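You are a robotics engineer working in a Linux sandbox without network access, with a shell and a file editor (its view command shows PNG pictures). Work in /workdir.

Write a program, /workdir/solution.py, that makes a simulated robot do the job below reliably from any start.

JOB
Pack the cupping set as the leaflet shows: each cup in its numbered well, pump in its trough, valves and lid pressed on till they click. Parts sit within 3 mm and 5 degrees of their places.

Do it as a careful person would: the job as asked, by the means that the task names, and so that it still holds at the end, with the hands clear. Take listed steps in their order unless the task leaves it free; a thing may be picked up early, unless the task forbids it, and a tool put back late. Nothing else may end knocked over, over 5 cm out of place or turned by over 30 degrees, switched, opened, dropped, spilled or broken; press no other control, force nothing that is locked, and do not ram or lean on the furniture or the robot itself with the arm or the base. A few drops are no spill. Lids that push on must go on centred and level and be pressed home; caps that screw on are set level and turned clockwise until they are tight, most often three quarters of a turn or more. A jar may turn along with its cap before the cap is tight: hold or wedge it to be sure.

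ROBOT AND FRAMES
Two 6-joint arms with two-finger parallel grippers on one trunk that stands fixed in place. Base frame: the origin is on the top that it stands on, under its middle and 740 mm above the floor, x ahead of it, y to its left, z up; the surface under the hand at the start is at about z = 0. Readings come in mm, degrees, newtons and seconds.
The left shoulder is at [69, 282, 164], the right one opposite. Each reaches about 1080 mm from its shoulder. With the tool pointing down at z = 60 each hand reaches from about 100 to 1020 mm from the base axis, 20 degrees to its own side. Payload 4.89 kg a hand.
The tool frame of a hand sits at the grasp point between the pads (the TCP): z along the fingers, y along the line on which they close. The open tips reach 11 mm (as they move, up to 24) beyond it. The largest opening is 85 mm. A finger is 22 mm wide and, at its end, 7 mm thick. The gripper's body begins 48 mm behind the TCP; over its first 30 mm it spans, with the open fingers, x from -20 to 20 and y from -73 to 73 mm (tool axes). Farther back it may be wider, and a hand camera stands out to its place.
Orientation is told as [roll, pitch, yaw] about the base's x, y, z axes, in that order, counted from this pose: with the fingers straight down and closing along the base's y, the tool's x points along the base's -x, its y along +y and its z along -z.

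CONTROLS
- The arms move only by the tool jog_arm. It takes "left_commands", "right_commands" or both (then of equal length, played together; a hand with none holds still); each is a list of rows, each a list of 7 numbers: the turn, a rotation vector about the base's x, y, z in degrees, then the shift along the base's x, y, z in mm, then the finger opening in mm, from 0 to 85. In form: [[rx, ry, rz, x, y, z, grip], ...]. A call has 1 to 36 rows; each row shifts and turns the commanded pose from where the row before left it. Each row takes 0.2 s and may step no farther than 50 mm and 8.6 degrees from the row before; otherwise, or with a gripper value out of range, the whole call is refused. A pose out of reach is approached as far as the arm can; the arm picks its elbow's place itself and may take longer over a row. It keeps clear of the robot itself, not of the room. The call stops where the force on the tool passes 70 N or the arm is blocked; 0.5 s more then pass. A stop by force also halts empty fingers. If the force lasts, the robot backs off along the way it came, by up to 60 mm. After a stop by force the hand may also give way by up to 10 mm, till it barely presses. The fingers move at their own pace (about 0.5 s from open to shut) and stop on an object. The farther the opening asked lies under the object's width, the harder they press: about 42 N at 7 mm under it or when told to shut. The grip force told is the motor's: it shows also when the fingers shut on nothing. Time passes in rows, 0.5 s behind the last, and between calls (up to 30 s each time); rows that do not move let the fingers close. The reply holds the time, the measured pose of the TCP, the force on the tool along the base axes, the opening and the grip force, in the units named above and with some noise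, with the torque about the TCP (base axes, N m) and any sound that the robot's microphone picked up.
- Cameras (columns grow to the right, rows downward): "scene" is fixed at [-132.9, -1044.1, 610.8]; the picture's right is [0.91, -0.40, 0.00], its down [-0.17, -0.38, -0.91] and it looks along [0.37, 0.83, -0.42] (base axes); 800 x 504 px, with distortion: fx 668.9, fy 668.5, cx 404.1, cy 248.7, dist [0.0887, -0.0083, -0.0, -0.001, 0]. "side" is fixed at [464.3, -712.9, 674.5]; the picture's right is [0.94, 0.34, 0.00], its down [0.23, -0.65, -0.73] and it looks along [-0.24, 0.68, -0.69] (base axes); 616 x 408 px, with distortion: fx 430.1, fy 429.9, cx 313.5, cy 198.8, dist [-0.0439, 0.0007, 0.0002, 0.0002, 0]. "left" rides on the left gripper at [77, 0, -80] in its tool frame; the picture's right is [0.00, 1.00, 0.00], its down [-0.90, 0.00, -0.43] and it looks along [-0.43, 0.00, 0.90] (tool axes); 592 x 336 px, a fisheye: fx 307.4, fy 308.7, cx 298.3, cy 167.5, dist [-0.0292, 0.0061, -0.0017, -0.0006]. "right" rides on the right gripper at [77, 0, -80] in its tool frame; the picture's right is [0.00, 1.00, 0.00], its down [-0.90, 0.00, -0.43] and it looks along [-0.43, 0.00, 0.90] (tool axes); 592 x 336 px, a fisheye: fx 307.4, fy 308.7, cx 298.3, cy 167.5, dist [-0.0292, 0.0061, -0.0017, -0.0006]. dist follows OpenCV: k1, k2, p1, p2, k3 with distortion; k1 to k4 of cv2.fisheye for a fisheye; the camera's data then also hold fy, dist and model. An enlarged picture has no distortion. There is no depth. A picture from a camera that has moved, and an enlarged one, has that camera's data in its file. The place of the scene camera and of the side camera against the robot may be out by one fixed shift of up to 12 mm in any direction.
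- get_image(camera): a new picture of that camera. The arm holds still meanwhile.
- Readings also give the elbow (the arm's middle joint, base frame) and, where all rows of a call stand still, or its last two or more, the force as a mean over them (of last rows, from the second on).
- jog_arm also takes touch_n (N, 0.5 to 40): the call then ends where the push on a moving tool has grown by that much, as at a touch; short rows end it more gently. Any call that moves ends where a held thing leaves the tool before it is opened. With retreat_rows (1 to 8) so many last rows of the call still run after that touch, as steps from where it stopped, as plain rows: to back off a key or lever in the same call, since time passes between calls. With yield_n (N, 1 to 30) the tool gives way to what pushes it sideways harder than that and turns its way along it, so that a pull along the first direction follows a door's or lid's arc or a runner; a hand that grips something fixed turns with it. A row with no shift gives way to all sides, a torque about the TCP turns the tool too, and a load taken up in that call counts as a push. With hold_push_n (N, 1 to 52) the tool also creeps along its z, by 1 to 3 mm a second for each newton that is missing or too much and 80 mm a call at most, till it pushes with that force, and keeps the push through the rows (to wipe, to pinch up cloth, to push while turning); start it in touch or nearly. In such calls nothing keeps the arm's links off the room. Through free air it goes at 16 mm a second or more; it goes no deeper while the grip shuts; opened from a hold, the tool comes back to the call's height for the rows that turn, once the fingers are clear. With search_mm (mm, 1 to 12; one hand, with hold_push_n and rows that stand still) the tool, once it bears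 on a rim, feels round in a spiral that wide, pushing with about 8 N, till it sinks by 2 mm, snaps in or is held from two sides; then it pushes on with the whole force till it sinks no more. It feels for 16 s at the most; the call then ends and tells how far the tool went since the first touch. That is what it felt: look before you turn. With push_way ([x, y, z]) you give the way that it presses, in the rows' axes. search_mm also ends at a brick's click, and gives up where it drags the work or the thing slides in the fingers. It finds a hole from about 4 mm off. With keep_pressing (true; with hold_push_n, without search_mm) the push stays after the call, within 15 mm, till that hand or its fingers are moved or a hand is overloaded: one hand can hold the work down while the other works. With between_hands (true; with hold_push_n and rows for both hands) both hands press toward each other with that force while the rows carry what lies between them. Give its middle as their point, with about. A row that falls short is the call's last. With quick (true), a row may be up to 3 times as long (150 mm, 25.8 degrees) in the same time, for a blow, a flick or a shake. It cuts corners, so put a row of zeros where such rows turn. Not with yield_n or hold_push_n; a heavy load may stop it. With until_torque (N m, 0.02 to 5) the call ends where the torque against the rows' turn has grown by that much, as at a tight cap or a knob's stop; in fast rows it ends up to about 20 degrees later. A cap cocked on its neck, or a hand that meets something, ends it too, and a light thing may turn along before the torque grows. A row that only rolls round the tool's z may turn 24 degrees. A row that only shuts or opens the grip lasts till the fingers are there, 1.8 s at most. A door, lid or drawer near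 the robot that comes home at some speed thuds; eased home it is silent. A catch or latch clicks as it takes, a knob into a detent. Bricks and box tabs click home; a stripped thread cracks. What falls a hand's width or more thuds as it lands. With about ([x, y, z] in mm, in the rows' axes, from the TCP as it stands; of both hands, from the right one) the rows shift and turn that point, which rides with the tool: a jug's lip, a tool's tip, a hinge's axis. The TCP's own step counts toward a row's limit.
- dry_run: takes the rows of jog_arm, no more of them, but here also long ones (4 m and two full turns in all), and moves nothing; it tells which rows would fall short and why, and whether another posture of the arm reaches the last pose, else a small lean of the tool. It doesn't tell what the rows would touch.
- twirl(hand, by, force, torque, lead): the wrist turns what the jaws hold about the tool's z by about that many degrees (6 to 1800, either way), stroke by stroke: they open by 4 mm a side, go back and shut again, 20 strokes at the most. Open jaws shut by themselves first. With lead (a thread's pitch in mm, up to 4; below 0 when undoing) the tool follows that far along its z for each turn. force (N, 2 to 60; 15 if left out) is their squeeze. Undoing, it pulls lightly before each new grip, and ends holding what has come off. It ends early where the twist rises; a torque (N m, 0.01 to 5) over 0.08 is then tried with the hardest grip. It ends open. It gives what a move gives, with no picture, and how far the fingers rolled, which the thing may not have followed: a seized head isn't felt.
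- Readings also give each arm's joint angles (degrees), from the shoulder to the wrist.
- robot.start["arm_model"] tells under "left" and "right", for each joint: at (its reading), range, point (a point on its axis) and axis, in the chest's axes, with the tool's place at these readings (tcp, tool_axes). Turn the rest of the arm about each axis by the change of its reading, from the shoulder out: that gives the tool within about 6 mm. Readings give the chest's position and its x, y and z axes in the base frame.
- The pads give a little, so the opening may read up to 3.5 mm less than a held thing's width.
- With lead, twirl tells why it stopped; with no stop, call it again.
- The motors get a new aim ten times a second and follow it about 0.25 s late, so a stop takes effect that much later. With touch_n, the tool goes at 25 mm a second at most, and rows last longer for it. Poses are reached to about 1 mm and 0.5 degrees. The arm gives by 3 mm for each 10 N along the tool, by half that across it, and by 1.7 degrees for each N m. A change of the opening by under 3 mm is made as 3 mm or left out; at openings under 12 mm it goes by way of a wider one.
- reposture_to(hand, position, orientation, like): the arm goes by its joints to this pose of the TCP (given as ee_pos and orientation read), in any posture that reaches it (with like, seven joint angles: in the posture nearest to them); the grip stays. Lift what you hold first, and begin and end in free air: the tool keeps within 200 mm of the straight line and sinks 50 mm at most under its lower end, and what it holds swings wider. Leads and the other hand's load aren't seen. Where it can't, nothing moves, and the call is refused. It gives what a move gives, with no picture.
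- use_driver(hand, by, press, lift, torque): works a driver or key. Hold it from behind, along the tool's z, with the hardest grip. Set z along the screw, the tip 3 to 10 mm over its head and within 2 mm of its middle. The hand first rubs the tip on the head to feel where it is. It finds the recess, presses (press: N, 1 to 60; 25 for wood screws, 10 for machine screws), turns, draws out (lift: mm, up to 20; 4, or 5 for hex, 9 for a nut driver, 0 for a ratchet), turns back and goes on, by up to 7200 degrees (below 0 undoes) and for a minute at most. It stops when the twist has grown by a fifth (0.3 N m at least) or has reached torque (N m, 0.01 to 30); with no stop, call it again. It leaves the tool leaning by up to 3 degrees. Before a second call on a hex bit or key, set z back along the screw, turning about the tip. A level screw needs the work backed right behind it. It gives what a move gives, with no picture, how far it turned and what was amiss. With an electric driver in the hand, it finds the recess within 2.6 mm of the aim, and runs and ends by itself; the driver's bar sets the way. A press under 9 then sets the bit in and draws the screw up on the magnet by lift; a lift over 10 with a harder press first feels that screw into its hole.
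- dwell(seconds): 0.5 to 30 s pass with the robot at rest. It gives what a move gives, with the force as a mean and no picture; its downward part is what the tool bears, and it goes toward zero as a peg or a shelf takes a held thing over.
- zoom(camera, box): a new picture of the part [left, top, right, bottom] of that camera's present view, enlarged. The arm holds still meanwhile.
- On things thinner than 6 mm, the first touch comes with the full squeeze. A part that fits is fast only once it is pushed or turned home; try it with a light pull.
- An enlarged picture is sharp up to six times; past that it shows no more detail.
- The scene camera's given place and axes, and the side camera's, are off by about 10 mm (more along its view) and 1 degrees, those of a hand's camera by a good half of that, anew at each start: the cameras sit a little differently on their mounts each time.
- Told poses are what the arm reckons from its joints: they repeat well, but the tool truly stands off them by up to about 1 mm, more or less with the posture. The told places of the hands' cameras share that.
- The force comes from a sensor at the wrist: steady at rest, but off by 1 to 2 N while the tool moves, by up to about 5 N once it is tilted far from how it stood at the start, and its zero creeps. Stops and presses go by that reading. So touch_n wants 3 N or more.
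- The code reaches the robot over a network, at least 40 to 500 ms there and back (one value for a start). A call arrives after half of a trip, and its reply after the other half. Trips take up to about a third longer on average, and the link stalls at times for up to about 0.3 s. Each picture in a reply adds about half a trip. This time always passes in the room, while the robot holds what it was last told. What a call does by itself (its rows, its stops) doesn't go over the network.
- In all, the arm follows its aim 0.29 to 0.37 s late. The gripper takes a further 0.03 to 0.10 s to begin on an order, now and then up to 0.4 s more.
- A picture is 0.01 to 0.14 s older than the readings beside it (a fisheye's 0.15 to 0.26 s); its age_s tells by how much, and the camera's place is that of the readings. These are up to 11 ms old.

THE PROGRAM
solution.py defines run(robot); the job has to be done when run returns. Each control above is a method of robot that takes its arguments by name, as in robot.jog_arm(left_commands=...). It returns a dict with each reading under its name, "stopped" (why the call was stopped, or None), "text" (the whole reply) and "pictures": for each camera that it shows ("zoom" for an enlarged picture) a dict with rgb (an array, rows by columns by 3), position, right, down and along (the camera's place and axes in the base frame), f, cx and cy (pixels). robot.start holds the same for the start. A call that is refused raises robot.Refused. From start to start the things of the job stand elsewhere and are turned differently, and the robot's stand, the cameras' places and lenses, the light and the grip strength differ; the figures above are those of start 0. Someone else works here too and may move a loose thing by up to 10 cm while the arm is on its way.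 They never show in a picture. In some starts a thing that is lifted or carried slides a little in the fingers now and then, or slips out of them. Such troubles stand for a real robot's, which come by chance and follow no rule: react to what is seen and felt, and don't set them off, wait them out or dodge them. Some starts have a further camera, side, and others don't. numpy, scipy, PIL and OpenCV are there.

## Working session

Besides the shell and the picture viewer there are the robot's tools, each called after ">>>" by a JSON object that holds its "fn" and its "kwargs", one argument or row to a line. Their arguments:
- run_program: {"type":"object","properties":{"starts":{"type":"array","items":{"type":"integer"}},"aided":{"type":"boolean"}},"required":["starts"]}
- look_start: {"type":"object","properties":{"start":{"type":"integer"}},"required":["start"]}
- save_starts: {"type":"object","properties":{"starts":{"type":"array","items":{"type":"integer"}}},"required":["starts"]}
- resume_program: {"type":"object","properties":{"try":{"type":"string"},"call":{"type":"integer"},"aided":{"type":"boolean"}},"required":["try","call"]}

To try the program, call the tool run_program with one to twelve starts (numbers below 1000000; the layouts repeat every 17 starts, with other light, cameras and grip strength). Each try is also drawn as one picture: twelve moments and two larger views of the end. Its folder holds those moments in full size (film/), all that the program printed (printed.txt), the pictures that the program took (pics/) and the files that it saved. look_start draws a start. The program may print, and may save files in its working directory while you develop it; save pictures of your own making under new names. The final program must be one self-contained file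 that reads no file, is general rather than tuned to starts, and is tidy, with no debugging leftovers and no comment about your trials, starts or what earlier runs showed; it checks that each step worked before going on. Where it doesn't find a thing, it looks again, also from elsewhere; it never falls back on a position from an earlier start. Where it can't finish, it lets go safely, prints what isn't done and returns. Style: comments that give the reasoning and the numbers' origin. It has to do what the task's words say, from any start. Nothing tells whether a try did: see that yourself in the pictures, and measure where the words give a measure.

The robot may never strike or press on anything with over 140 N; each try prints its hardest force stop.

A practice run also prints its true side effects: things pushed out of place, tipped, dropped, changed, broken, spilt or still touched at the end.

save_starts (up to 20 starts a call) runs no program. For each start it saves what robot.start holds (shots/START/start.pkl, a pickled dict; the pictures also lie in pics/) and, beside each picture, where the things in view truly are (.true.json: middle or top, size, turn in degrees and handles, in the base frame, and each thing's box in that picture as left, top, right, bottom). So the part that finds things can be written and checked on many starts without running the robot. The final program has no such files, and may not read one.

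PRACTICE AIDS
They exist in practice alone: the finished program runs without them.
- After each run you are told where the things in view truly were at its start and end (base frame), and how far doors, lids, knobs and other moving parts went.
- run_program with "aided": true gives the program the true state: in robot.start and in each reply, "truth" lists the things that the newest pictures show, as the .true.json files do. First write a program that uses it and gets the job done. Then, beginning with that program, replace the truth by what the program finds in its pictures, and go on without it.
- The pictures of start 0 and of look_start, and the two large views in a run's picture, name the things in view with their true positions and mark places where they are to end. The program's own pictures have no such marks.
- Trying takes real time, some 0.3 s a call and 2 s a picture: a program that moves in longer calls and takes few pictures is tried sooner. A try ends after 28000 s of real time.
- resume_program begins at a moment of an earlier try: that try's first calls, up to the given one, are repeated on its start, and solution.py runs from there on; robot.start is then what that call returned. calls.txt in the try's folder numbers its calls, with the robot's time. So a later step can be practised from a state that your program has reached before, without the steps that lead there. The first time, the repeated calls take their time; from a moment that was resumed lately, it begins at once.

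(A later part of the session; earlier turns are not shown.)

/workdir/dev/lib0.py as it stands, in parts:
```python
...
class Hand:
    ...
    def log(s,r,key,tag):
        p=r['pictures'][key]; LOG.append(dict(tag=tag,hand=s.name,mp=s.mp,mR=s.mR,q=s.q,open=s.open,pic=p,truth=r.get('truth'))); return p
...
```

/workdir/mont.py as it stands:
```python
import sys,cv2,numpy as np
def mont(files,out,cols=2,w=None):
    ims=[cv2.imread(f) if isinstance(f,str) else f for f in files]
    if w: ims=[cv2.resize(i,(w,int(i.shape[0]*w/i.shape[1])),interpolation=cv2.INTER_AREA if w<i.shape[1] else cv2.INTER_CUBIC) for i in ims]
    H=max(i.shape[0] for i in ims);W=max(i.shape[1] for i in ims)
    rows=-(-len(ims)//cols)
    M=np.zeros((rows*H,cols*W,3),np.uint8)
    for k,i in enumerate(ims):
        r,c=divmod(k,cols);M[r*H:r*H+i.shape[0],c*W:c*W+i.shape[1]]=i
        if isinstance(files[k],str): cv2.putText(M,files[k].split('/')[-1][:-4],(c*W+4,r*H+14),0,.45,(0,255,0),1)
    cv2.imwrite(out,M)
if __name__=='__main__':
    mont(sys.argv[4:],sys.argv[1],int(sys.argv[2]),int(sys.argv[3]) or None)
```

>>> {"fn": "run_program", "kwargs": {
  "starts": [0],
  "aided": true
}}

```text
start 0: the program ran to its end; ended at 124 s after 59 calls; force stops 0; side effects: none; picture: runs/004_start0/film.png
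truly, at the start (base frame, mm): cupping case middle [282.0, 50.0, 17.0], turned -27.0 degrees; largest suction cup middle [387.0, -381.0, 36.0], turned -107.0 degrees; large suction cup middle [433.0, -228.0, 36.0], turned -107.0 degrees; middle suction cup middle [316.0, -323.0, 36.0], turned -107.0 degrees; small suction cup middle [415.0, -306.0, 36.0], turned -107.0 degrees; smallest suction cup middle [349.0, -229.0, 36.0], turned -107.0 degrees; hand suction pump middle [273.0, 325.0, 18.0], turned 73.0 degrees; yellow valve middle [264.0, -165.0, 15.0], turned 73.0 degrees; yellow valve middle [251.0, -209.0, 15.0], turned 73.0 degrees; yellow valve middle [238.0, -253.0, 15.0], turned 73.0 degrees; yellow valve middle [225.0, -297.0, 15.0], turned 73.0 degrees; yellow valve middle [211.0, -341.0, 15.0], turned 73.0 degrees; cupping case lid middle [421.0, 365.0, 62.0], turned -92.0 degrees; cupping set leaflet middle [635.0, 40.0, 133.0], turned -90.0 degrees; black cupping tray middle [319.0, -277.0, 6.0], turned -107.0 degrees; black pump tray middle [367.0, 366.0, 7.0], turned -92.0 degrees
truly, at the end (base frame, mm): cupping case middle [282.0, 50.0, 17.0], turned -27.0 degrees; largest suction cup middle [387.0, -381.0, 36.0], turned -107.0 degrees; large suction cup middle [433.0, -228.0, 36.0], turned -107.0 degrees; middle suction cup middle [316.0, -323.0, 36.0], turned -107.0 degrees; small suction cup middle [415.0, -306.0, 36.0], turned -107.0 degrees; smallest suction cup middle [349.0, -229.0, 36.0], turned -107.0 degrees; hand suction pump middle [273.0, 325.0, 18.0], turned 73.0 degrees; yellow valve middle [264.0, -165.0, 15.0], turned 73.0 degrees; yellow valve middle [251.0, -209.0, 15.0], turned 73.0 degrees; yellow valve middle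 [238.0, -253.0, 15.0], turned 73.0 degrees; yellow valve middle [225.0, -297.0, 15.0], turned 73.0 degrees; yellow valve middle [211.0, -341.0, 15.0], turned 73.0 degrees; cupping case lid middle [421.0, 365.0, 62.0], turned -92.0 degrees; yellow t-shirt middle [293.0, -571.0, 32.0], its own corners (two of the hem, then the upper outer ends) [[214.0, -575.0, 1.0], [286.0, -567.0, 1.0], [342.0, -669.0, 1.0], [238.0, -494.0, 1.0]], the middle of its top edge [377.0, -594.0, 5.0], 20% lying open; black cupping tray middle [319.0, -277.0, 6.0], turned -107.0 degrees; cupping set leaflet middle [635.0, 40.0, 133.0], turned -90.0 degrees
  -0.4] tq [ 0.   -0.02  0.01] open 85.2 0.0 q [56.4, 2.3, 0.0, 106.1, 112.6, 99.1, -113.7] {}
case right t 46.8 err [1.2 0.2 1.2] p [226.  -48.8 200.3] o [-0.1, -30.0, 59.9] f [-0.1  0.1 -0.6] tq [ 0.04 -0.07  0.  ] open 85.2 0.1 q [40.6, -24.9, 0.0, 143.5, 147.3, 80.6, -16.9] {}
  after right t 49.4 err [1.2 0.2 1.2] p [226.  -48.8 200.3] o [-0.1, -30.0, 60.0] f [ 0.1  0.2 -0.4] tq [ 0.02 -0.04  0.  ] open 85.2 0.0 q [40.6, -24.9, 0.0, 143.5, 147.3, 80.6, -16.9] {}
 right t 63.5 err [0.8 0.8 1.7] p [ 312.4 -248.4  153.8] o [-0.3, -35.3, 120.1] f [-0.4 -0.5 -0.1] tq [ 0.08 -0.04 -0.06] open 85.2 0.1 q [-15.5, -20.4, 0.0, 135.4, 88.5, 65.9, -141.2] {}
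 left t 81.5 err [-0.6  0.1 -0.1] p [392.4 365.1 315.8] o [0.1, 0.0, 0.0] f [0.6 0.5 0.3] tq [-0.07  0.09  0.  ] open 85.2 0.0 q [-13.9, -25.4, 0.0, 114.0, 88.6, 90.1, -13.9] {}
 left t 85.3 err [-0.3 -0.3 -0.6] p [406.7 388.9 315.3] o [-0.2, 0.0, -59.9] f [ 0.3 -0.2 -0.1] tq [0.02 0.06 0.  ] open 85.2 0.0 q [-17.5, -23.6, 0.0, 112.9, 89.2, 90.0, -77.4] {}
 left t 91.3 err [-1.3 -0.3 -0.2] p [419.7 251.6 290.8] o [0.0, -20.1, 90.1] f [1.2 1.2 0. ] tq [-0.13  0.18  0.08] open 85.2 0.1 q [17.2, -9.4, 0.0, 107.4, 91.8, 109.2, 108.3] {}
 left t 94.6 err [-1.1  0.4  0. ] p [301.4 144.7 180.6] o [-0.1, -30.1, 70.2] f [1.2 1.3 0.9] tq [-0.18  0.18  0.06] open 85.2 0.0 q [45.0, -4.3, 0.0, 120.6, 102.6, 117.0, 118.5] {}
case left t 101.5 err [-1.1  0.1 -0.7] p [258.9  50.1 261.1] o [0.1, -0.2, -0.1] f [-0.1  0.2 -0.1] tq [-0.04  0.01 -0.01] open 85.2 0.1 q [43.2, -11.7, 0.0, 113.1, 101.4, 90.2, 43.2] {}
case left t 105.3 err [-0.1  0.1 -0.4] p [270.9  69.1 261.4] o [-0.1, -0.1, -60.0] f [-0.2 -0.5  0. ] tq [ 0.07 -0.01  0.  ] open 85.2 0.1 q [39.8, -13.4, 0.0, 114.3, 100.9, 89.9, -20.2] {}
case left t 110.3 err [-0.4  0.2 -0.6] p [267.5  33.4 261.2] o [0.0, -0.1, 50.0] f [0.5 0.4 0. ] tq [-0.04  0.07  0.01] open 85.2 0.0 q [44.0, -8.9, 0.0, 110.8, 101.9, 90.1, 94.0] {}
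case left t 114.8 err [-0.2  0.8 -0.7] p [332.3  21.6 224.5] o [0.0, 19.9, -29.9] f [ 1.4  0.5 -0.7] tq [-0.01  0.23  0.05] open 85.2 0.0 q [38.1, 9.2, 0.0, 95.2, 84.7, 87.2, 7.7] {}
case left t 119.0 err [0.3 0.2 0.6] p [290.7  98.  228.4] o [0.2, -10.0, -100.1] f [ 0.2 -0.7  0.2] tq [ 0.1   0.03 -0.02] open 85.2 0.1 q [28.3, -18.6, 0.0, 124.2, 109.0, 80.5, -71.5] {}
case left t 123.2 err [0.3 0.5 1. ] p [259.6  46.5 233.3] o [0.1, 10.0, -169.9] f [-0.1  0.4  0.7] tq [-0.04  0.02 -0.01] open 85.2 0.1 q [48.5, -11.3, 0.0, 118.9, 112.9, 98.5, -121.8] {}
```

```bash
cd /workdir; D=$(ls -d runs/* | tail -1); head -16 $D/printed.txt | cut -c1-150; P=$D/pics; python3 mont.py view/a.png 4 450 $(ls $P/*_zoom.png | head -16);  python3 mont.py view/b.png 2 0 $(ls $P/*_zoom.png | sed -n '8,10p;17p')
```

```text
case right t 8.3 err [-0.1  0.4 -0. ] p [259.9  50.4 261.8] o [0.0, 0.0, 0.0] f [ 0.1 -0.6  0.1] tq [ 0.08  0.01 -0.01] open 85.2 0.0 q [51.8, 1.4, 0.
  after right t 10.8 err [-0.   0.4 -0. ] p [260.   50.4 261.8] o [0.0, 0.0, 0.0] f [ 0.2 -0.7  0. ] tq [0.1  0.03 0.  ] open 85.2 0.0 q [51.8, 1.4, 0
case right t 14.0 err [1.  0.3 0.4] p [272.   31.3 262.2] o [0.1, -0.1, 59.8] f [ 0.1  0.3 -0.1] tq [-0.04  0.01  0.01] open 85.2 0.1 q [49.2, -0.4, 0
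  after right t 16.6 err [1.  0.3 0.4] p [272.   31.3 262.2] o [0.1, -0.1, 59.8] f [-0.2  0.3 -0.3] tq [-0.04 -0.03 -0.01] open 85.2 0.1 q [49.2, -0.4
case right t 21.0 err [ 0.3  0.2 -0.1] p [268.2  67.  261.7] o [0.0, -0.2, -50.1] f [-0.1 -0.1  0.1] tq [ 0.01 -0.03  0.01] open 85.2 0.0 q [52.3, 4.0
  after right t 23.6 err [ 0.3  0.2 -0.1] p [268.2  67.  261.7] o [0.0, -0.2, -50.1] f [-0.1 -0.1  0.2] tq [ 0.   -0.03  0.01] open 85.2 0.1 q [52.3, 
case right t 27.4 err [1.2 0.3 0.5] p [333.7  79.5 225.7] o [0.1, 20.0, 29.7] f [-0.7 -0.2 -0.1] tq [ 0.02 -0.05  0.  ] open 85.2 0.0 q [45.3, 20.5, 0
  after right t 29.9 err [1.2 0.2 0.5] p [333.7  79.4 225.7] o [0.1, 20.0, 29.7] f [-0.7 -0.3  0.1] tq [ 0.05 -0.05 -0.01] open 85.2 0.0 q [45.3, 20.5
case right t 33.5 err [1.1 0.  0.6] p [291.5   2.2 228.4] o [-0.1, -9.9, 99.7] f [ 0.3  0.5 -0.6] tq [-0.05  0.04  0.  ] open 85.2 0.0 q [40.6, -5.5, 
  after right t 36.1 err [1.1 0.1 0.7] p [291.5   2.3 228.5] o [-0.1, -9.9, 99.7] f [ 0.3  0.2 -0.5] tq [-0.02  0.04  0.  ] open 85.2 0.2 q [40.6, -5.
case right t 39.7 err [1.3 0.8 1.5] p [260.6  54.8 233.8] o [-0.2, 10.0, 169.8] f [ 0.  -0.1 -0.3] tq [ 0.01 -0.03  0.02] open 85.2 0.0 q [56.4, 2.3, 
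  after right t 42.2 err [1.3 0.8 1.5] p [260.6  54.8 233.8] o [-0.2, 10.0, 169.8] f [ 0.   0.  -0.4] tq [ 0.   -0.02  0.01] open 85.2 0.0 q [56.4, 2.
case right t 46.8 err [1.2 0.2 1.2] p [226.  -48.8 200.3] o [-0.1, -30.0, 59.9] f [-0.1  0.1 -0.6] tq [ 0.04 -0.07  0.  ] open 85.2 0.1 q [40.6, -24.9
  after right t 49.4 err [1.2 0.2 1.2] p [226.  -48.8 200.3] o [-0.1, -30.0, 60.0] f [ 0.1  0.2 -0.4] tq [ 0.02 -0.04  0.  ] open 85.2 0.0 q [40.6, -2
 right t 63.5 err [0.8 0.8 1.7] p [ 312.4 -248.4  153.8] o [-0.3, -35.3, 120.1] f [-0.4 -0.5 -0.1] tq [ 0.08 -0.04 -0.06] open 85.2 0.1 q [-15.5, -20.
 left t 81.5 err [-0.6  0.1 -0.1] p [392.4 365.1 315.8] o [0.1, 0.0, 0.0] f [0.6 0.5 0.3] tq [-0.07  0.09  0.  ] open 85.2 0.0 q [-13.9, -25.4, 0.0, 1
```

View /workdir/view/a.png

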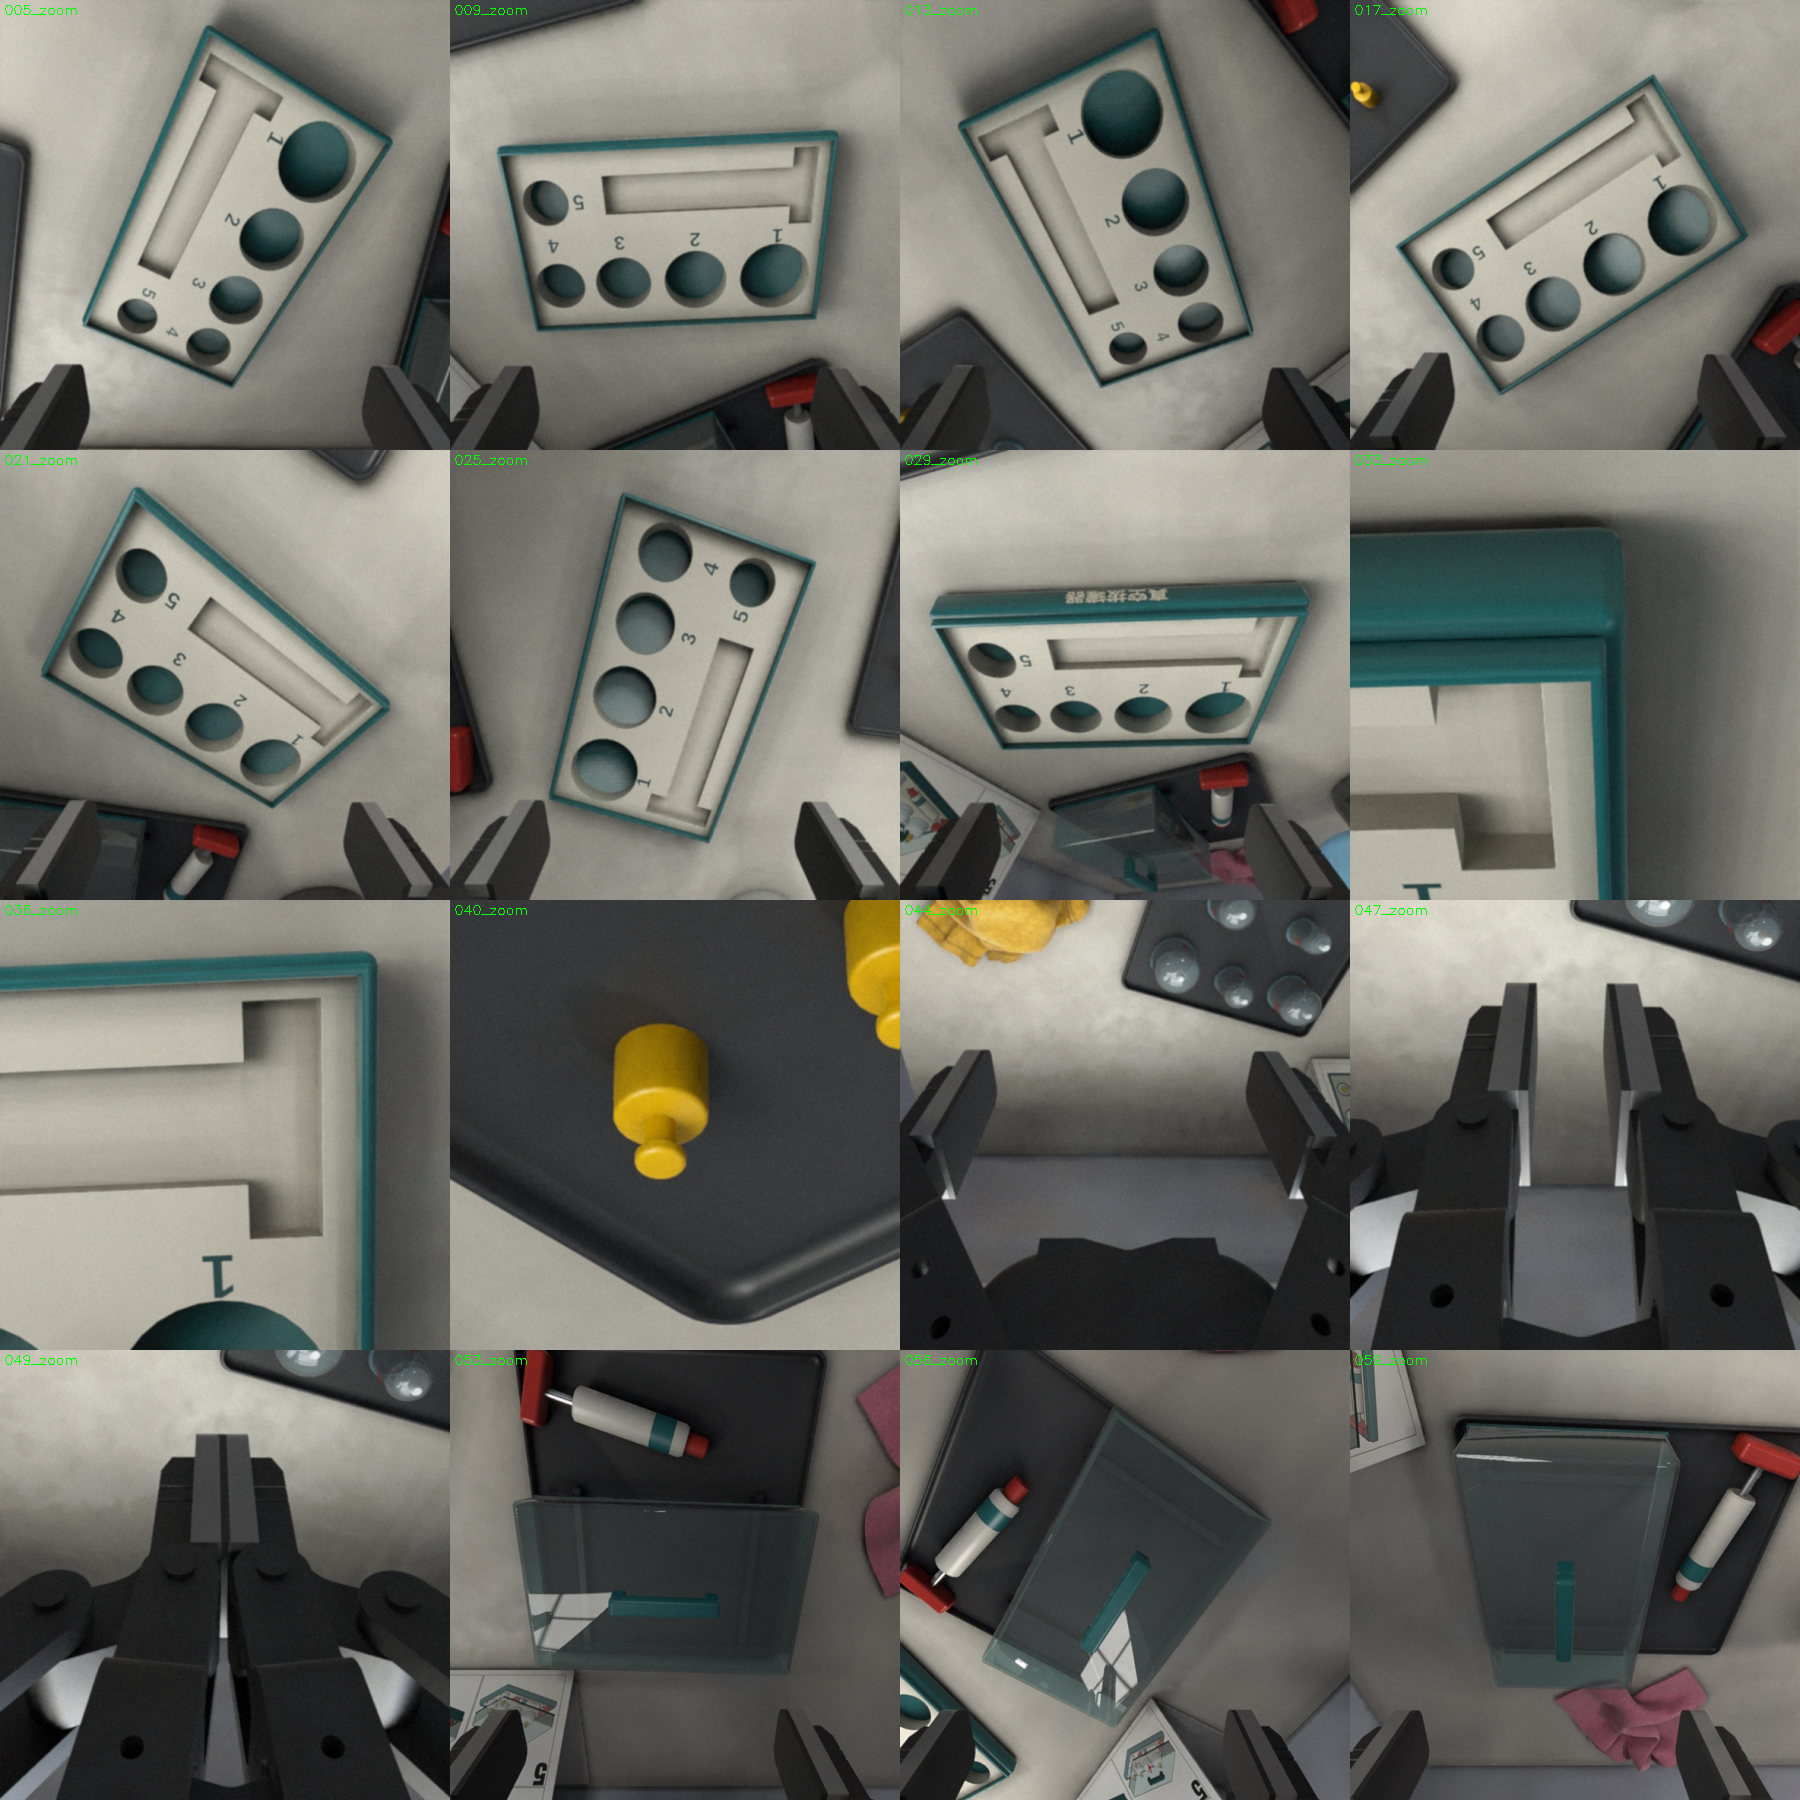

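View /workdir/view/b.png

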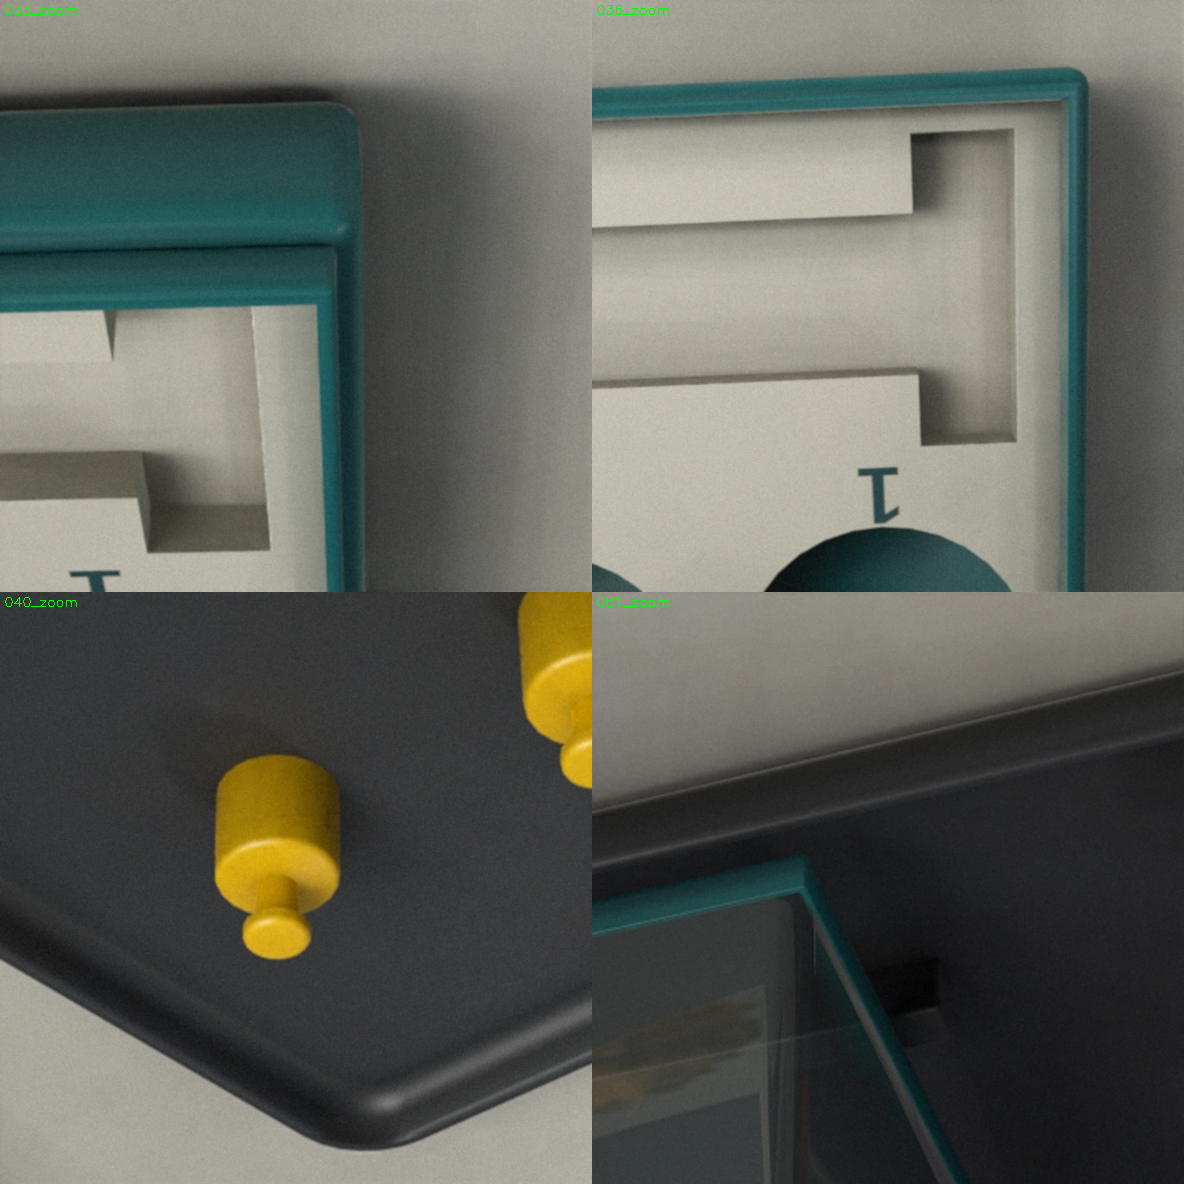

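```bash
cd /workdir; cat > dev/a1.py <<'EOF'
import pickle,numpy as np,cv2,sys
sys.path.insert(0,'.')
from mont import mont
from scipy.spatial.transform import Rotation as Rot
np.set_printoptions(suppress=True,precision=2,linewidth=160)
LOG=pickle.load(open('runs/004_start0/log.pkl','rb'))
a=np.arctan2(.43,.9028)
C0=np.array([[0,1,0],[-np.cos(a),0,-np.sin(a)],[-np.sin(a),0,np.cos(a)]]).T
ims=[]
for e in LOG:
    p=e['pic']; C=np.array([p['right'],p['down'],p['along']]).T
    Rt=C@C0.T
    print(e['hand'],e['tag'],Rt.T@(p['position']-e['mp']),e['mR'].T@(p['position']-e['mp']),Rot.from_matrix(e['mR'].T@Rt).as_rotvec(degrees=True),p['f'],p['cx'],p['cy'])
    if e['tag']=='case' and len(ims)<2:
        yaw=np.radians(-27);Rc=np.array([[np.cos(yaw),-np.sin(yaw),0],[np.sin(yaw),np.cos(yaw),0],[0,0,1]])
        X,Y=np.meshgrid(np.arange(-150,150,.25),np.arange(100,-100,-.25))
        P=np.stack([X,Y,0*X+26],-1)@Rc.T+[282,50,0]
        v=(P-p['position'])@C
        im=cv2.remap(p['rgb'][:,:,::-1].copy(),(p['f']*v[...,0]/v[...,2]+p['cx']).astype('f'),(p['f']*v[...,1]/v[...,2]+p['cy']).astype('f'),cv2.INTER_CUBIC)
        for x in range(0,1200,40): cv2.line(im,(x,0),(x,8),(0,0,255))
        ims.append(im)
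mont(ims,'view/a.png',1)
EOF
python3 dev/a1.py
```

```text
right case [ 77.26   0.07 -78.43] [ 77.3   0.1 -78.4] [ 0.   -0.03  0.02] 529.0 297.8 395.1
right case [ 77.04   0.55 -78.24] [ 77.04   0.34 -78.23] [-0.08  0.   -0.07] 526.9 296.6 397.7
right case [ 77.1  -0.1 -78.5] [ 77.02  -0.15 -78.57] [-0.03  0.06 -0.01] 529.0 297.8 397.1
right case [ 76.46   0.3  -78.26] [ 76.43   0.27 -78.28] [ 0.02  0.01 -0.04] 470.7 297.8 389.0
right case [ 77.04   0.36 -78.63] [ 77.14   0.35 -78.53] [-0.01 -0.08  0.01] 470.7 293.0 386.2
right case [ 76.28  -0.01 -78.45] [ 76.29  -0.06 -78.44] [ 0.   -0.01 -0.04] 474.6 292.8 385.1
right case [ 77.83   0.44 -78.81] [ 77.93   0.34 -78.71] [-0.02 -0.07 -0.06] 470.7 293.0 389.0
right corner [ 77.72   0.2  -78.73] [ 77.67   0.13 -78.77] [-0.07  0.03  0.02] 1795.5 288.6 569.4
right trough [ 76.59   0.51 -78.16] [ 76.68   0.44 -78.07] [-0.04 -0.06 -0.  ] 1095.1 290.9 468.8
right valve side [ 77.27   0.48 -78.88] [ 77.29   0.38 -78.87] [-0.04 -0.01 -0.03] 2208.4 283.5 630.3
right fingers [ 77.28   0.32 -78.53] [ 77.27   0.39 -78.54] [ 0.11  0.01 -0.06] 483.6 291.7 119.9
right fingers [ 77.38   0.23 -78.43] [ 77.37   0.16 -78.44] [-0.    0.01 -0.06] 772.2 290.3 31.4
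right fingers [ 77.38   0.24 -78.43] [ 77.37   0.16 -78.44] [-0.    0.01 -0.06] 772.2 290.3 31.4
left lid [ 76.93   0.62 -80.67] [ 76.9    0.54 -80.7 ] [-0.04  0.02 -0.02] 486.4 297.8 387.8
left lid [ 77.73   0.18 -80.74] [ 77.67   0.12 -80.8 ] [ 0.02  0.04 -0.07] 486.4 295.4 388.5
left lid [ 75.74   0.29 -80.46] [ 75.77   0.27 -80.44] [-0.01 -0.02 -0.01] 486.4 300.1 388.8
left lid corner [ 76.12   1.   -80.3 ] [ 76.11   0.87 -80.3 ] [-0.06  0.01 -0.03] 2208.4 309.6 614.5
left case [ 77.29   1.11 -80.59] [ 77.22   1.01 -80.67] [-0.01  0.05 -0.07] 526.6 299.1 393.8
left case [ 78.19   0.17 -80.26] [ 78.11   0.12 -80.34] [ 0.04  0.06 -0.07] 526.9 296.6 395.7
left case [ 76.34   0.99 -80.29] [ 76.29   1.01 -80.33] [-0.02  0.04  0.03] 526.6 299.1 395.8
left case [ 77.81   0.66 -80.3 ] [ 77.8    0.64 -80.31] [ 0.03  0.01 -0.05] 468.9 299.0 386.1
left case [ 77.49  -0.49 -80.74] [ 77.53  -0.48 -80.69] [ 0.07 -0.03 -0.06] 472.6 299.0 386.6
left case [ 76.67  -0.72 -80.61] [ 76.66  -0.69 -80.61] [ 0.07  0.   -0.05] 472.7 296.5 386.5
```

View /workdir/view/a.png

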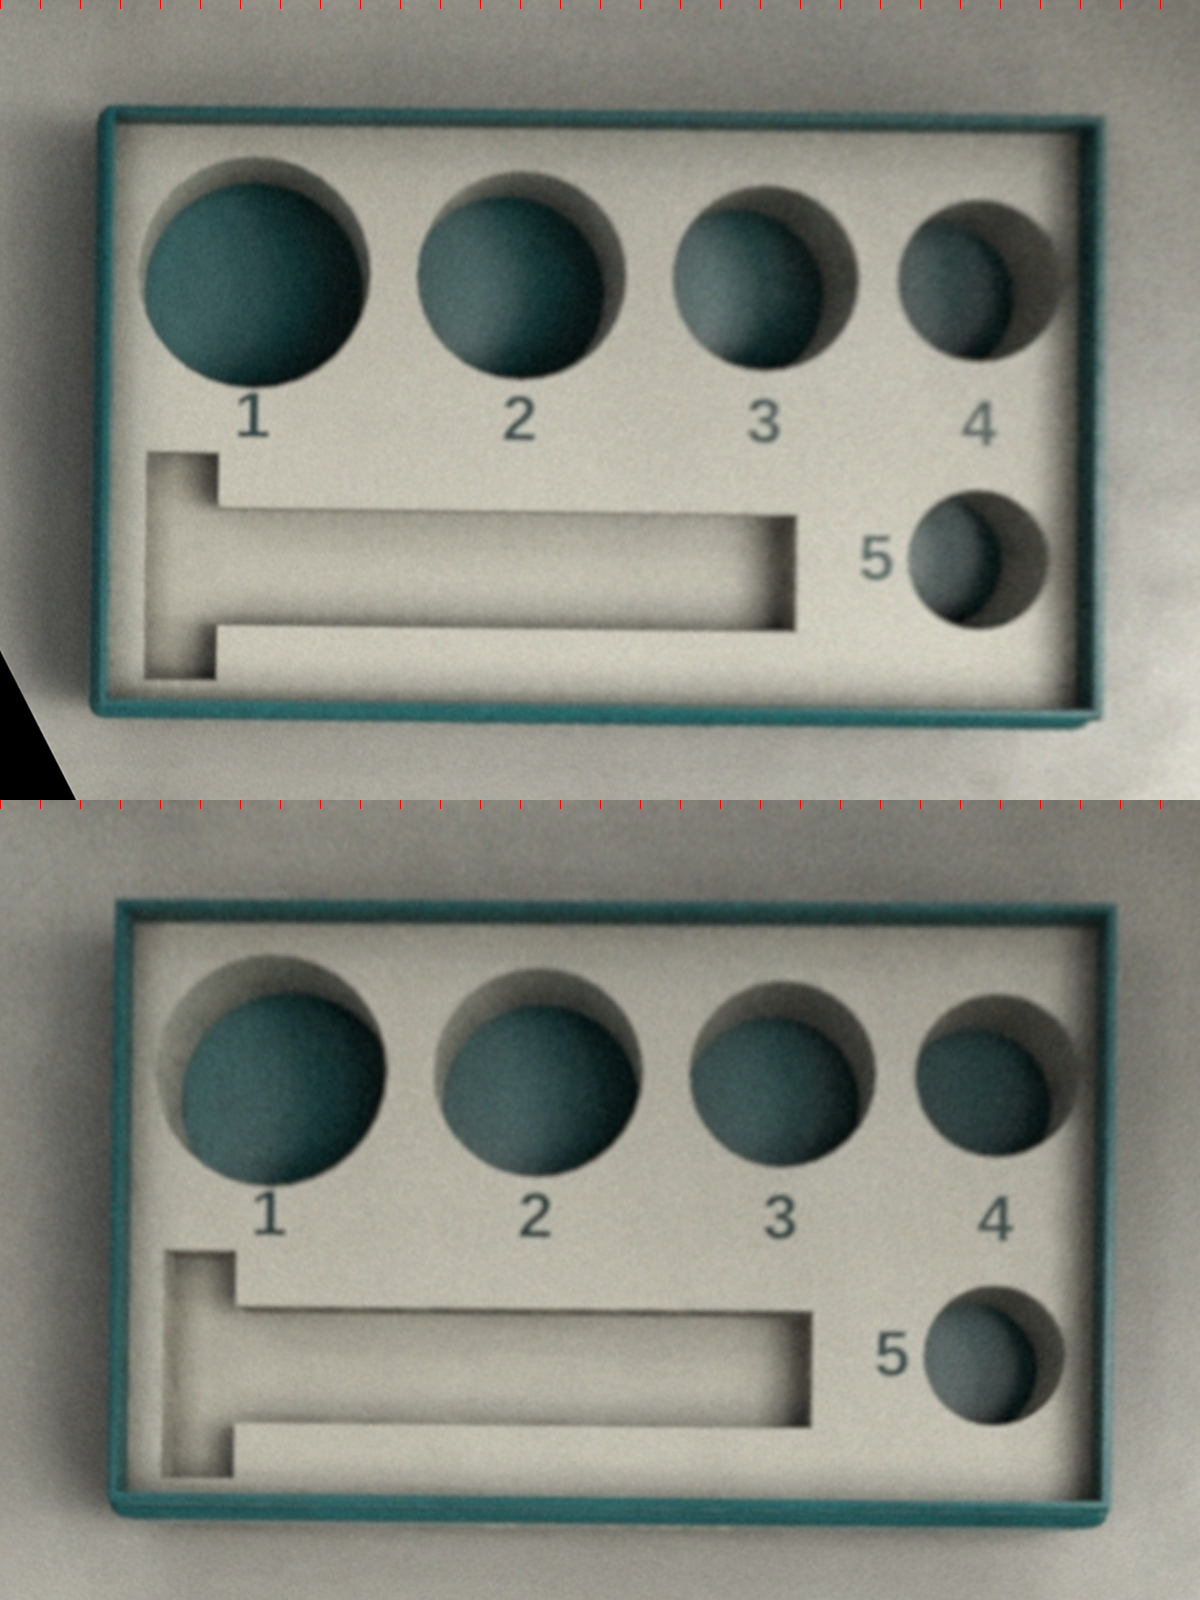

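```bash
cd /workdir; cat > dev/ba0.py <<'EOF'
import pickle,numpy as np,cv2,sys
sys.path.insert(0,'.')
from mont import mont
from scipy.spatial.transform import Rotation as Rot
from scipy.optimize import least_squares
from scipy.ndimage import map_coordinates, gaussian_filter
np.set_printoptions(suppress=True,precision=2,linewidth=160)
LOG=[e for e in pickle.load(open('runs/004_start0/log.pkl','rb')) if e['tag']=='case']
a=np.arctan2(.43,.9028)
C0=np.array([[0,1,0],[-np.cos(a),0,-np.sin(a)],[-np.sin(a),0,np.cos(a)]]).T
def Rz(d): return Rot.from_euler('z',d,degrees=True).as_matrix()
s=1.04
g0=np.array([-86.2,32.2,28.8,-19.5,31.7,26,41.5,31.7,23.1,95,31.7,20.2,95,-38.3,17.5, -113.5,-95.5,49,-13,-69.5,-26.5,-55.5])*s
def model(g):
    P=[];N=[]
    for k in range(5):
        t=np.linspace(0,2*np.pi,60,endpoint=False); n=np.c_[np.cos(t),np.sin(t)]
        P.append(g[3*k:3*k+2]+g[3*k+2]*n);N.append(n)
    x0,x1,x2,h1,h0,s1,s0=g[15:]
    poly=np.array([[x0,h0],[x1,h0],[x1,s0],[x2,s0],[x2,s1],[x1,s1],[x1,h1],[x0,h1]])
    for i,n in enumerate([5,4,40,8,40,4,5,16]):
        A,B=poly[i],poly[(i+1)%8]; d=(B-A)/np.linalg.norm(B-A)
        P.append(A+np.linspace(.15 if n<10 else .05,.85 if n<10 else .95,n)[:,None]*(B-A)); N.append(np.tile([d[1],-d[0]],(n,1)))
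    P=np.vstack(P);N=np.vstack(N)
    return np.c_[P,0*P[:,0]],np.c_[N,0*P[:,0]]
MODE=sys.argv[1]
def cam(e,m):
    p=e['pic']; C=np.array([p['right'],p['down'],p['along']]).T; Rt=C@C0.T
    pos=p['position'] if MODE=='cam' else e['mp']+Rt@[77,0,-80]
    return pos+Rt@m[:3], C@Rot.from_rotvec(m[3:6],degrees=True).as_matrix(), p['f']*(1+m[6]/100),p['cx'],p['cy']
def proj(c,P):
    v=(P-c[0])@c[1]; return c[2]*v[:,:2]/v[:,2:]+[c[3],c[4]]
def meas(img,c,P,N,rng):
    u=proj(c,P); T=np.cross([0,0,1],N); t=proj(c,P+T*.1)-u; n=np.c_[t[:,1],-t[:,0]]; n/=np.linalg.norm(n,axis=1)[:,None]
    n*=np.sign(((proj(c,P+N*.1)-u)*n).sum(1))[:,None]
    S=np.arange(-rng,rng+.01,.25); Q=u[:,None]+S[None,:,None]*n[:,None]
    f=lambda Q:map_coordinates(img,[Q[...,1],Q[...,0]],order=1,mode='nearest')
    G=f(Q+n[:,None]*.75)-f(Q-n[:,None]*.75)
    k=G.argmax(1); ok=(k>0)&(k<len(S)-1)&(G.max(1)>6)
    k=np.clip(k,1,len(S)-2); i=np.arange(len(k)); a,b,cc=G[i,k-1],G[i,k],G[i,k+1]
    d=S[k]+.25*np.clip(.5*(a-cc)/np.minimum(a-2*b+cc,-1e-6),-1,1)
    return u+d[:,None]*n,n,ok
for e in LOG: e['g']=gaussian_filter(e['pic']['rgb'][:,:,0].astype(float),.8)
# per-view pose first
P,N=model(g0)
def near(c,P,N): return ((c[0]-P)*N).sum(1)/(c[0][2]-P[:,2])
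for e in LOG:
    c=cam(e,np.zeros(7)); x=np.array([282,50,26-11,0,0,-27.5])
    def W(x): R=Rot.from_euler('xyz',x[3:],degrees=True).as_matrix(); return P@R.T+x[:3],N@R.T
    best=None
    G=np.hypot(*np.gradient(gaussian_filter(e['g'],1.5)))
    for dx in range(-14,15,2):
      for dy in range(-14,15,2):
        for dz in (-10,-5,0,5,10,15,20):
          u=proj(c,W(x+[dx,dy,dz,0,0,0])[0]); sc=np.minimum(map_coordinates(G,[u[:,1],u[:,0]],order=1),5).sum()
          if best is None or sc>best[0]: best=sc,x+[dx,dy,dz,0,0,0]
    x=best[1]
    for rng in (4,3,2,2,1.5):
        q,n,ok=meas(e['g'],c,*W(x),rng); nr=near(c,*W(x)); ok&=(nr>-0.02)|(nr<-.12)
        r=least_squares(lambda x:(((proj(c,W(x)[0])-q)*n).sum(1))[ok],x,loss='soft_l1',f_scale=.3); x=r.x
    e['obs']=meas(e['g'],c,*W(x),2.5); e['obs'][2][:]&=(nr>-0.02)|(nr<-.12); print(x,ok.sum(),r.fun.std())
def unpack(v): return v[:7],v[7:14],v[14:18],v[18:]
def res(v,split=False):
    mr,ml,x,g=unpack(v); P,N=model(g); P=P@Rz(x[3]).T+x[:3]; out=[]
    for e in LOG:
        q,n,ok=e['obs']; out.append(((proj(cam(e,mr if e['hand']=='right' else ml),P)-q)*n).sum(1)[ok])
    if split: return out
    return np.r_[np.concatenate(out),(x[0]-282)*10,(x[1]-50)*10,(g[20]+g[21]-g[18]-g[19])*10,(g[1]-g[10])*100,mr[6]*FW,ml[6]*FW]
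for FW in (100,0.01):
    v=np.r_[np.zeros(14),282,50,26,-27,g0]
    r=least_squares(res,v,loss='soft_l1',f_scale=.5); 
    for p in unpack(r.x): print(p)
    print(np.array([np.median(abs(o))*1.48 for o in res(r.x,1)]),r.cost)
EOF
python3 dev/ba0.py cam; python3 dev/ba0.py tcp | tail -12
```

```text
[285.13  49.32  13.89  -0.36   0.29 -27.41] 289 0.30204458002211815
[287.43  51.39  13.11   0.97  -0.08 -27.22] 386 0.44417004251489123
[282.37  50.36  15.76  -0.81   1.26 -27.66] 325 0.3767453427973581
[283.04  48.42  14.12   0.28  -0.4  -27.1 ] 353 0.4814481011313925
[286.58  55.08  13.32   1.14  -0.28 -27.44] 391 0.4922745295077995
[286.28  54.52  13.59   1.71   0.27 -27.31] 335 0.5211691420281721
[290.03  56.23  15.13   0.36   0.12 -27.39] 402 0.43622017180985767
[288.32  43.41  15.79   0.22   0.43 -26.61] 287 0.28028864272665127
[277.09  46.23  16.42  -0.23   0.92 -26.84] 348 0.37116983585621827
[295.49  49.8   14.7    1.14   0.16 -26.51] 393 0.410991167436896
[279.05  45.36  14.35   0.73   0.27 -26.6 ] 355 0.4794773437803276
[273.41  50.86  16.27  -0.37   0.83 -27.  ] 382 0.3826923093686346
[281.61  63.84  14.82   1.37   0.3  -26.63] 324 0.5159842590676966
[-2.85 -4.82 -8.4   0.33  1.36 -0.02  0.  ]
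[-1.16  8.8  -8.24  0.6   0.14  0.54 -0.  ]
[282.    50.    24.92 -27.32]
[ -88.3    36.93   29.83  -19.33   36.87   26.8    43.58   36.86   23.79   98.2    36.92   20.8    98.42  -34.67   17.83 -115.43  -96.62   52.16   -9.59
  -68.22  -23.79  -53.98]
[0.62 0.62 1.6  0.87 0.67 1.76 0.35 0.64 1.01 1.87 1.15 0.58 1.76] 1017.4166809749609
[ -1.8   -4.67 -12.08   0.32   1.34  -0.07  -0.3 ]
[-4.    8.37 -4.97  0.7   0.24  0.51 -2.84]
[282.    50.    24.89 -27.25]
[ -89.57   37.41   30.23  -19.62   37.35   27.18   44.24   37.34   24.15   99.72   37.4    21.12   99.88  -35.28   18.11 -117.17  -98.04   52.89   -9.77
  -69.23  -24.16  -54.8 ]
[0.65 0.6  1.46 0.82 0.64 1.71 0.34 0.65 1.22 1.73 1.11 0.61 1.87] 1002.9873209682863
[-2.76 -4.26 -4.12  0.14  1.3  -0.24  0.  ]
[-2.01  8.46 -5.9   0.57  0.27  0.25 -0.  ]
[282.    50.    26.18 -27.04]
[ -86.53   36.27   29.47  -18.46   36.25   26.5    43.63   36.24   23.53   97.63   36.27   20.56   97.77  -34.54   17.64 -113.3   -94.83   52.     -9.63
  -67.65  -23.65  -53.54]
[0.33 0.35 0.95 0.59 0.58 1.02 0.33 0.26 0.4  0.86 0.69 0.72 1.03] 471.25076214383995
[-1.94 -4.17 -6.32  0.13  1.27 -0.25  0.25]
[-3.51  8.41 -3.57  0.6   0.29  0.26 -1.42]
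[282.    50.    26.17 -27.04]
[ -86.95   36.43   29.59  -18.56   36.42   26.62   43.84   36.4    23.65   98.15   36.43   20.67   98.29  -34.75   17.73 -113.89  -95.32   52.26   -9.68
  -67.99  -23.77  -53.83]
[0.35 0.33 0.9  0.59 0.56 1.   0.31 0.29 0.47 0.82 0.69 0.71 1.09] 464.60148679947116
```

```bash
cd /workdir; cat >> dev/ba0.py <<'EOF'
print('--- per-view offsets')
n=len(LOG)
def res2(v,split=False):
    mr,ml,x,g=unpack(v[:40]); P,N=model(g); P=P@Rz(x[3]).T+x[:3]; out=[]; D=v[40:].reshape(n,6)
    for e,d in zip(LOG,D):
        c=list(cam(e,mr if e['hand']=='right' else ml)); c[0]=c[0]+d[:3]; c[1]=Rot.from_rotvec(d[3:],degrees=True).as_matrix()@c[1]
        q,nn,ok=e['obs']; out.append(((proj(c,P)-q)*nn).sum(1)[ok])
    if split: return out
    return np.r_[np.concatenate(out),(x[0]-282)*10,(x[1]-50)*10,(g[20]+g[21]-g[18]-g[19])*10,(g[1]-g[10])*100,mr[6]*100,ml[6]*100,(D*[.5,.5,.5,10,10,10]).ravel()]
r=least_squares(res2,np.r_[r.x,np.zeros(6*n)],loss='soft_l1',f_scale=.5)
for p in unpack(r.x[:40]): print(p)
print(np.array([np.median(abs(o))*1.48 for o in res2(r.x,1)]),r.cost)
for e,d in zip(LOG,r.x[40:].reshape(n,6)):
    p=e['pic']; C=np.array([p['right'],p['down'],p['along']]).T; Rt=C@C0.T
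    print(e['hand'],d,p['position']-e['mp']-Rt@[77,0,-80],e['q'])
EOF
python3 dev/ba0.py tcp | tail -21
```

```text
[0.35 0.33 0.9  0.59 0.56 1.   0.31 0.29 0.47 0.82 0.69 0.71 1.09] 464.60148679947116
--- per-view offsets
[ 0.03 -2.5  -7.83 -0.11  1.03 -0.51 -0.  ]
[ 2.71  8.43 -8.61 -0.05  0.33 -0.02 -0.  ]
[282.    50.    26.16 -26.78]
[ -87.66   36.55   29.83  -18.78   36.57   26.87   44.13   36.57   23.9    99.03   36.55   20.89   99.06  -35.32   17.91 -114.76  -96.18   52.5    -9.97
  -68.68  -24.17  -54.47]
[0.16 0.16 0.13 0.19 0.18 0.16 0.27 0.17 0.17 0.16 0.17 0.16 0.17] 75.9109361764591
right [-0.17 -0.01  0.06  0.02 -0.01  0.04] [-0.27  0.06 -1.56] [51.8, 1.4, 0.0, 101.1, 102.5, 90.0, 51.8]
right [ 0.03  0.11 -0.35 -0.01 -0.01 -0.01] [-0.5   0.25 -1.77] [49.2, -0.4, 0.0, 102.9, 102.6, 89.9, -10.7]
right [0.04 0.38 0.26 0.02 0.03 0.  ] [-0.14  0.01 -1.51] [52.3, 4.0, 0.0, 98.4, 102.4, 90.2, 102.4]
right [ 0.17  0.22 -0.07  0.    0.03 -0.01] [-0.22  0.23 -1.83] [45.3, 20.5, 0.0, 80.7, 81.9, 84.7, 14.7]
right [ 0.26  0.33  0.19  0.    0.02 -0.02] [-0.39  0.13 -1.35] [40.6, -5.5, 0.0, 114.7, 114.5, 81.5, -58.7]
right [ 0.43  0.26 -0.02  0.02  0.05  0.  ] [-0.43  0.09 -1.64] [56.4, 2.3, 0.0, 106.1, 112.6, 99.1, -113.8]
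right [-0.15  0.21 -0.01 -0.01 -0.01 -0.01] [-0.44  0.11 -1.45] [40.6, -24.9, 0.0, 143.5, 147.3, 80.6, -16.9]
left [-0.31 -0.06 -0.17 -0.02  0.01  0.01] [-0.3   1.11  0.6 ] [43.2, -11.7, 0.0, 113.1, 101.4, 90.2, 43.2]
left [-0.03 -0.12  0.01 -0.03  0.03 -0.02] [-0.47  1.11  0.26] [39.8, -13.4, 0.0, 114.3, 100.9, 89.9, -20.2]
left [-0.15 -0.09 -0.15 -0.05  0.07 -0.01] [-0.34  1.14  0.28] [44.0, -8.9, 0.0, 110.8, 101.9, 90.1, 94.0]
left [ 0.   -0.59  0.33  0.01  0.03  0.03] [-0.25  0.91  0.56] [38.1, 9.2, 0.0, 95.2, 84.7, 87.2, 7.7]
left [-0.09 -0.07  0.12 -0.13 -0.05  0.02] [-0.38  0.68  0.64] [28.3, -18.6, 0.0, 124.2, 109.0, 80.5, -71.5]
left [ 0.01 -0.77 -0.2  -0.02  0.07 -0.02] [-0.56  0.62  0.54] [48.5, -11.3, 0.0, 118.9, 112.9, 98.5, -121.8]
```

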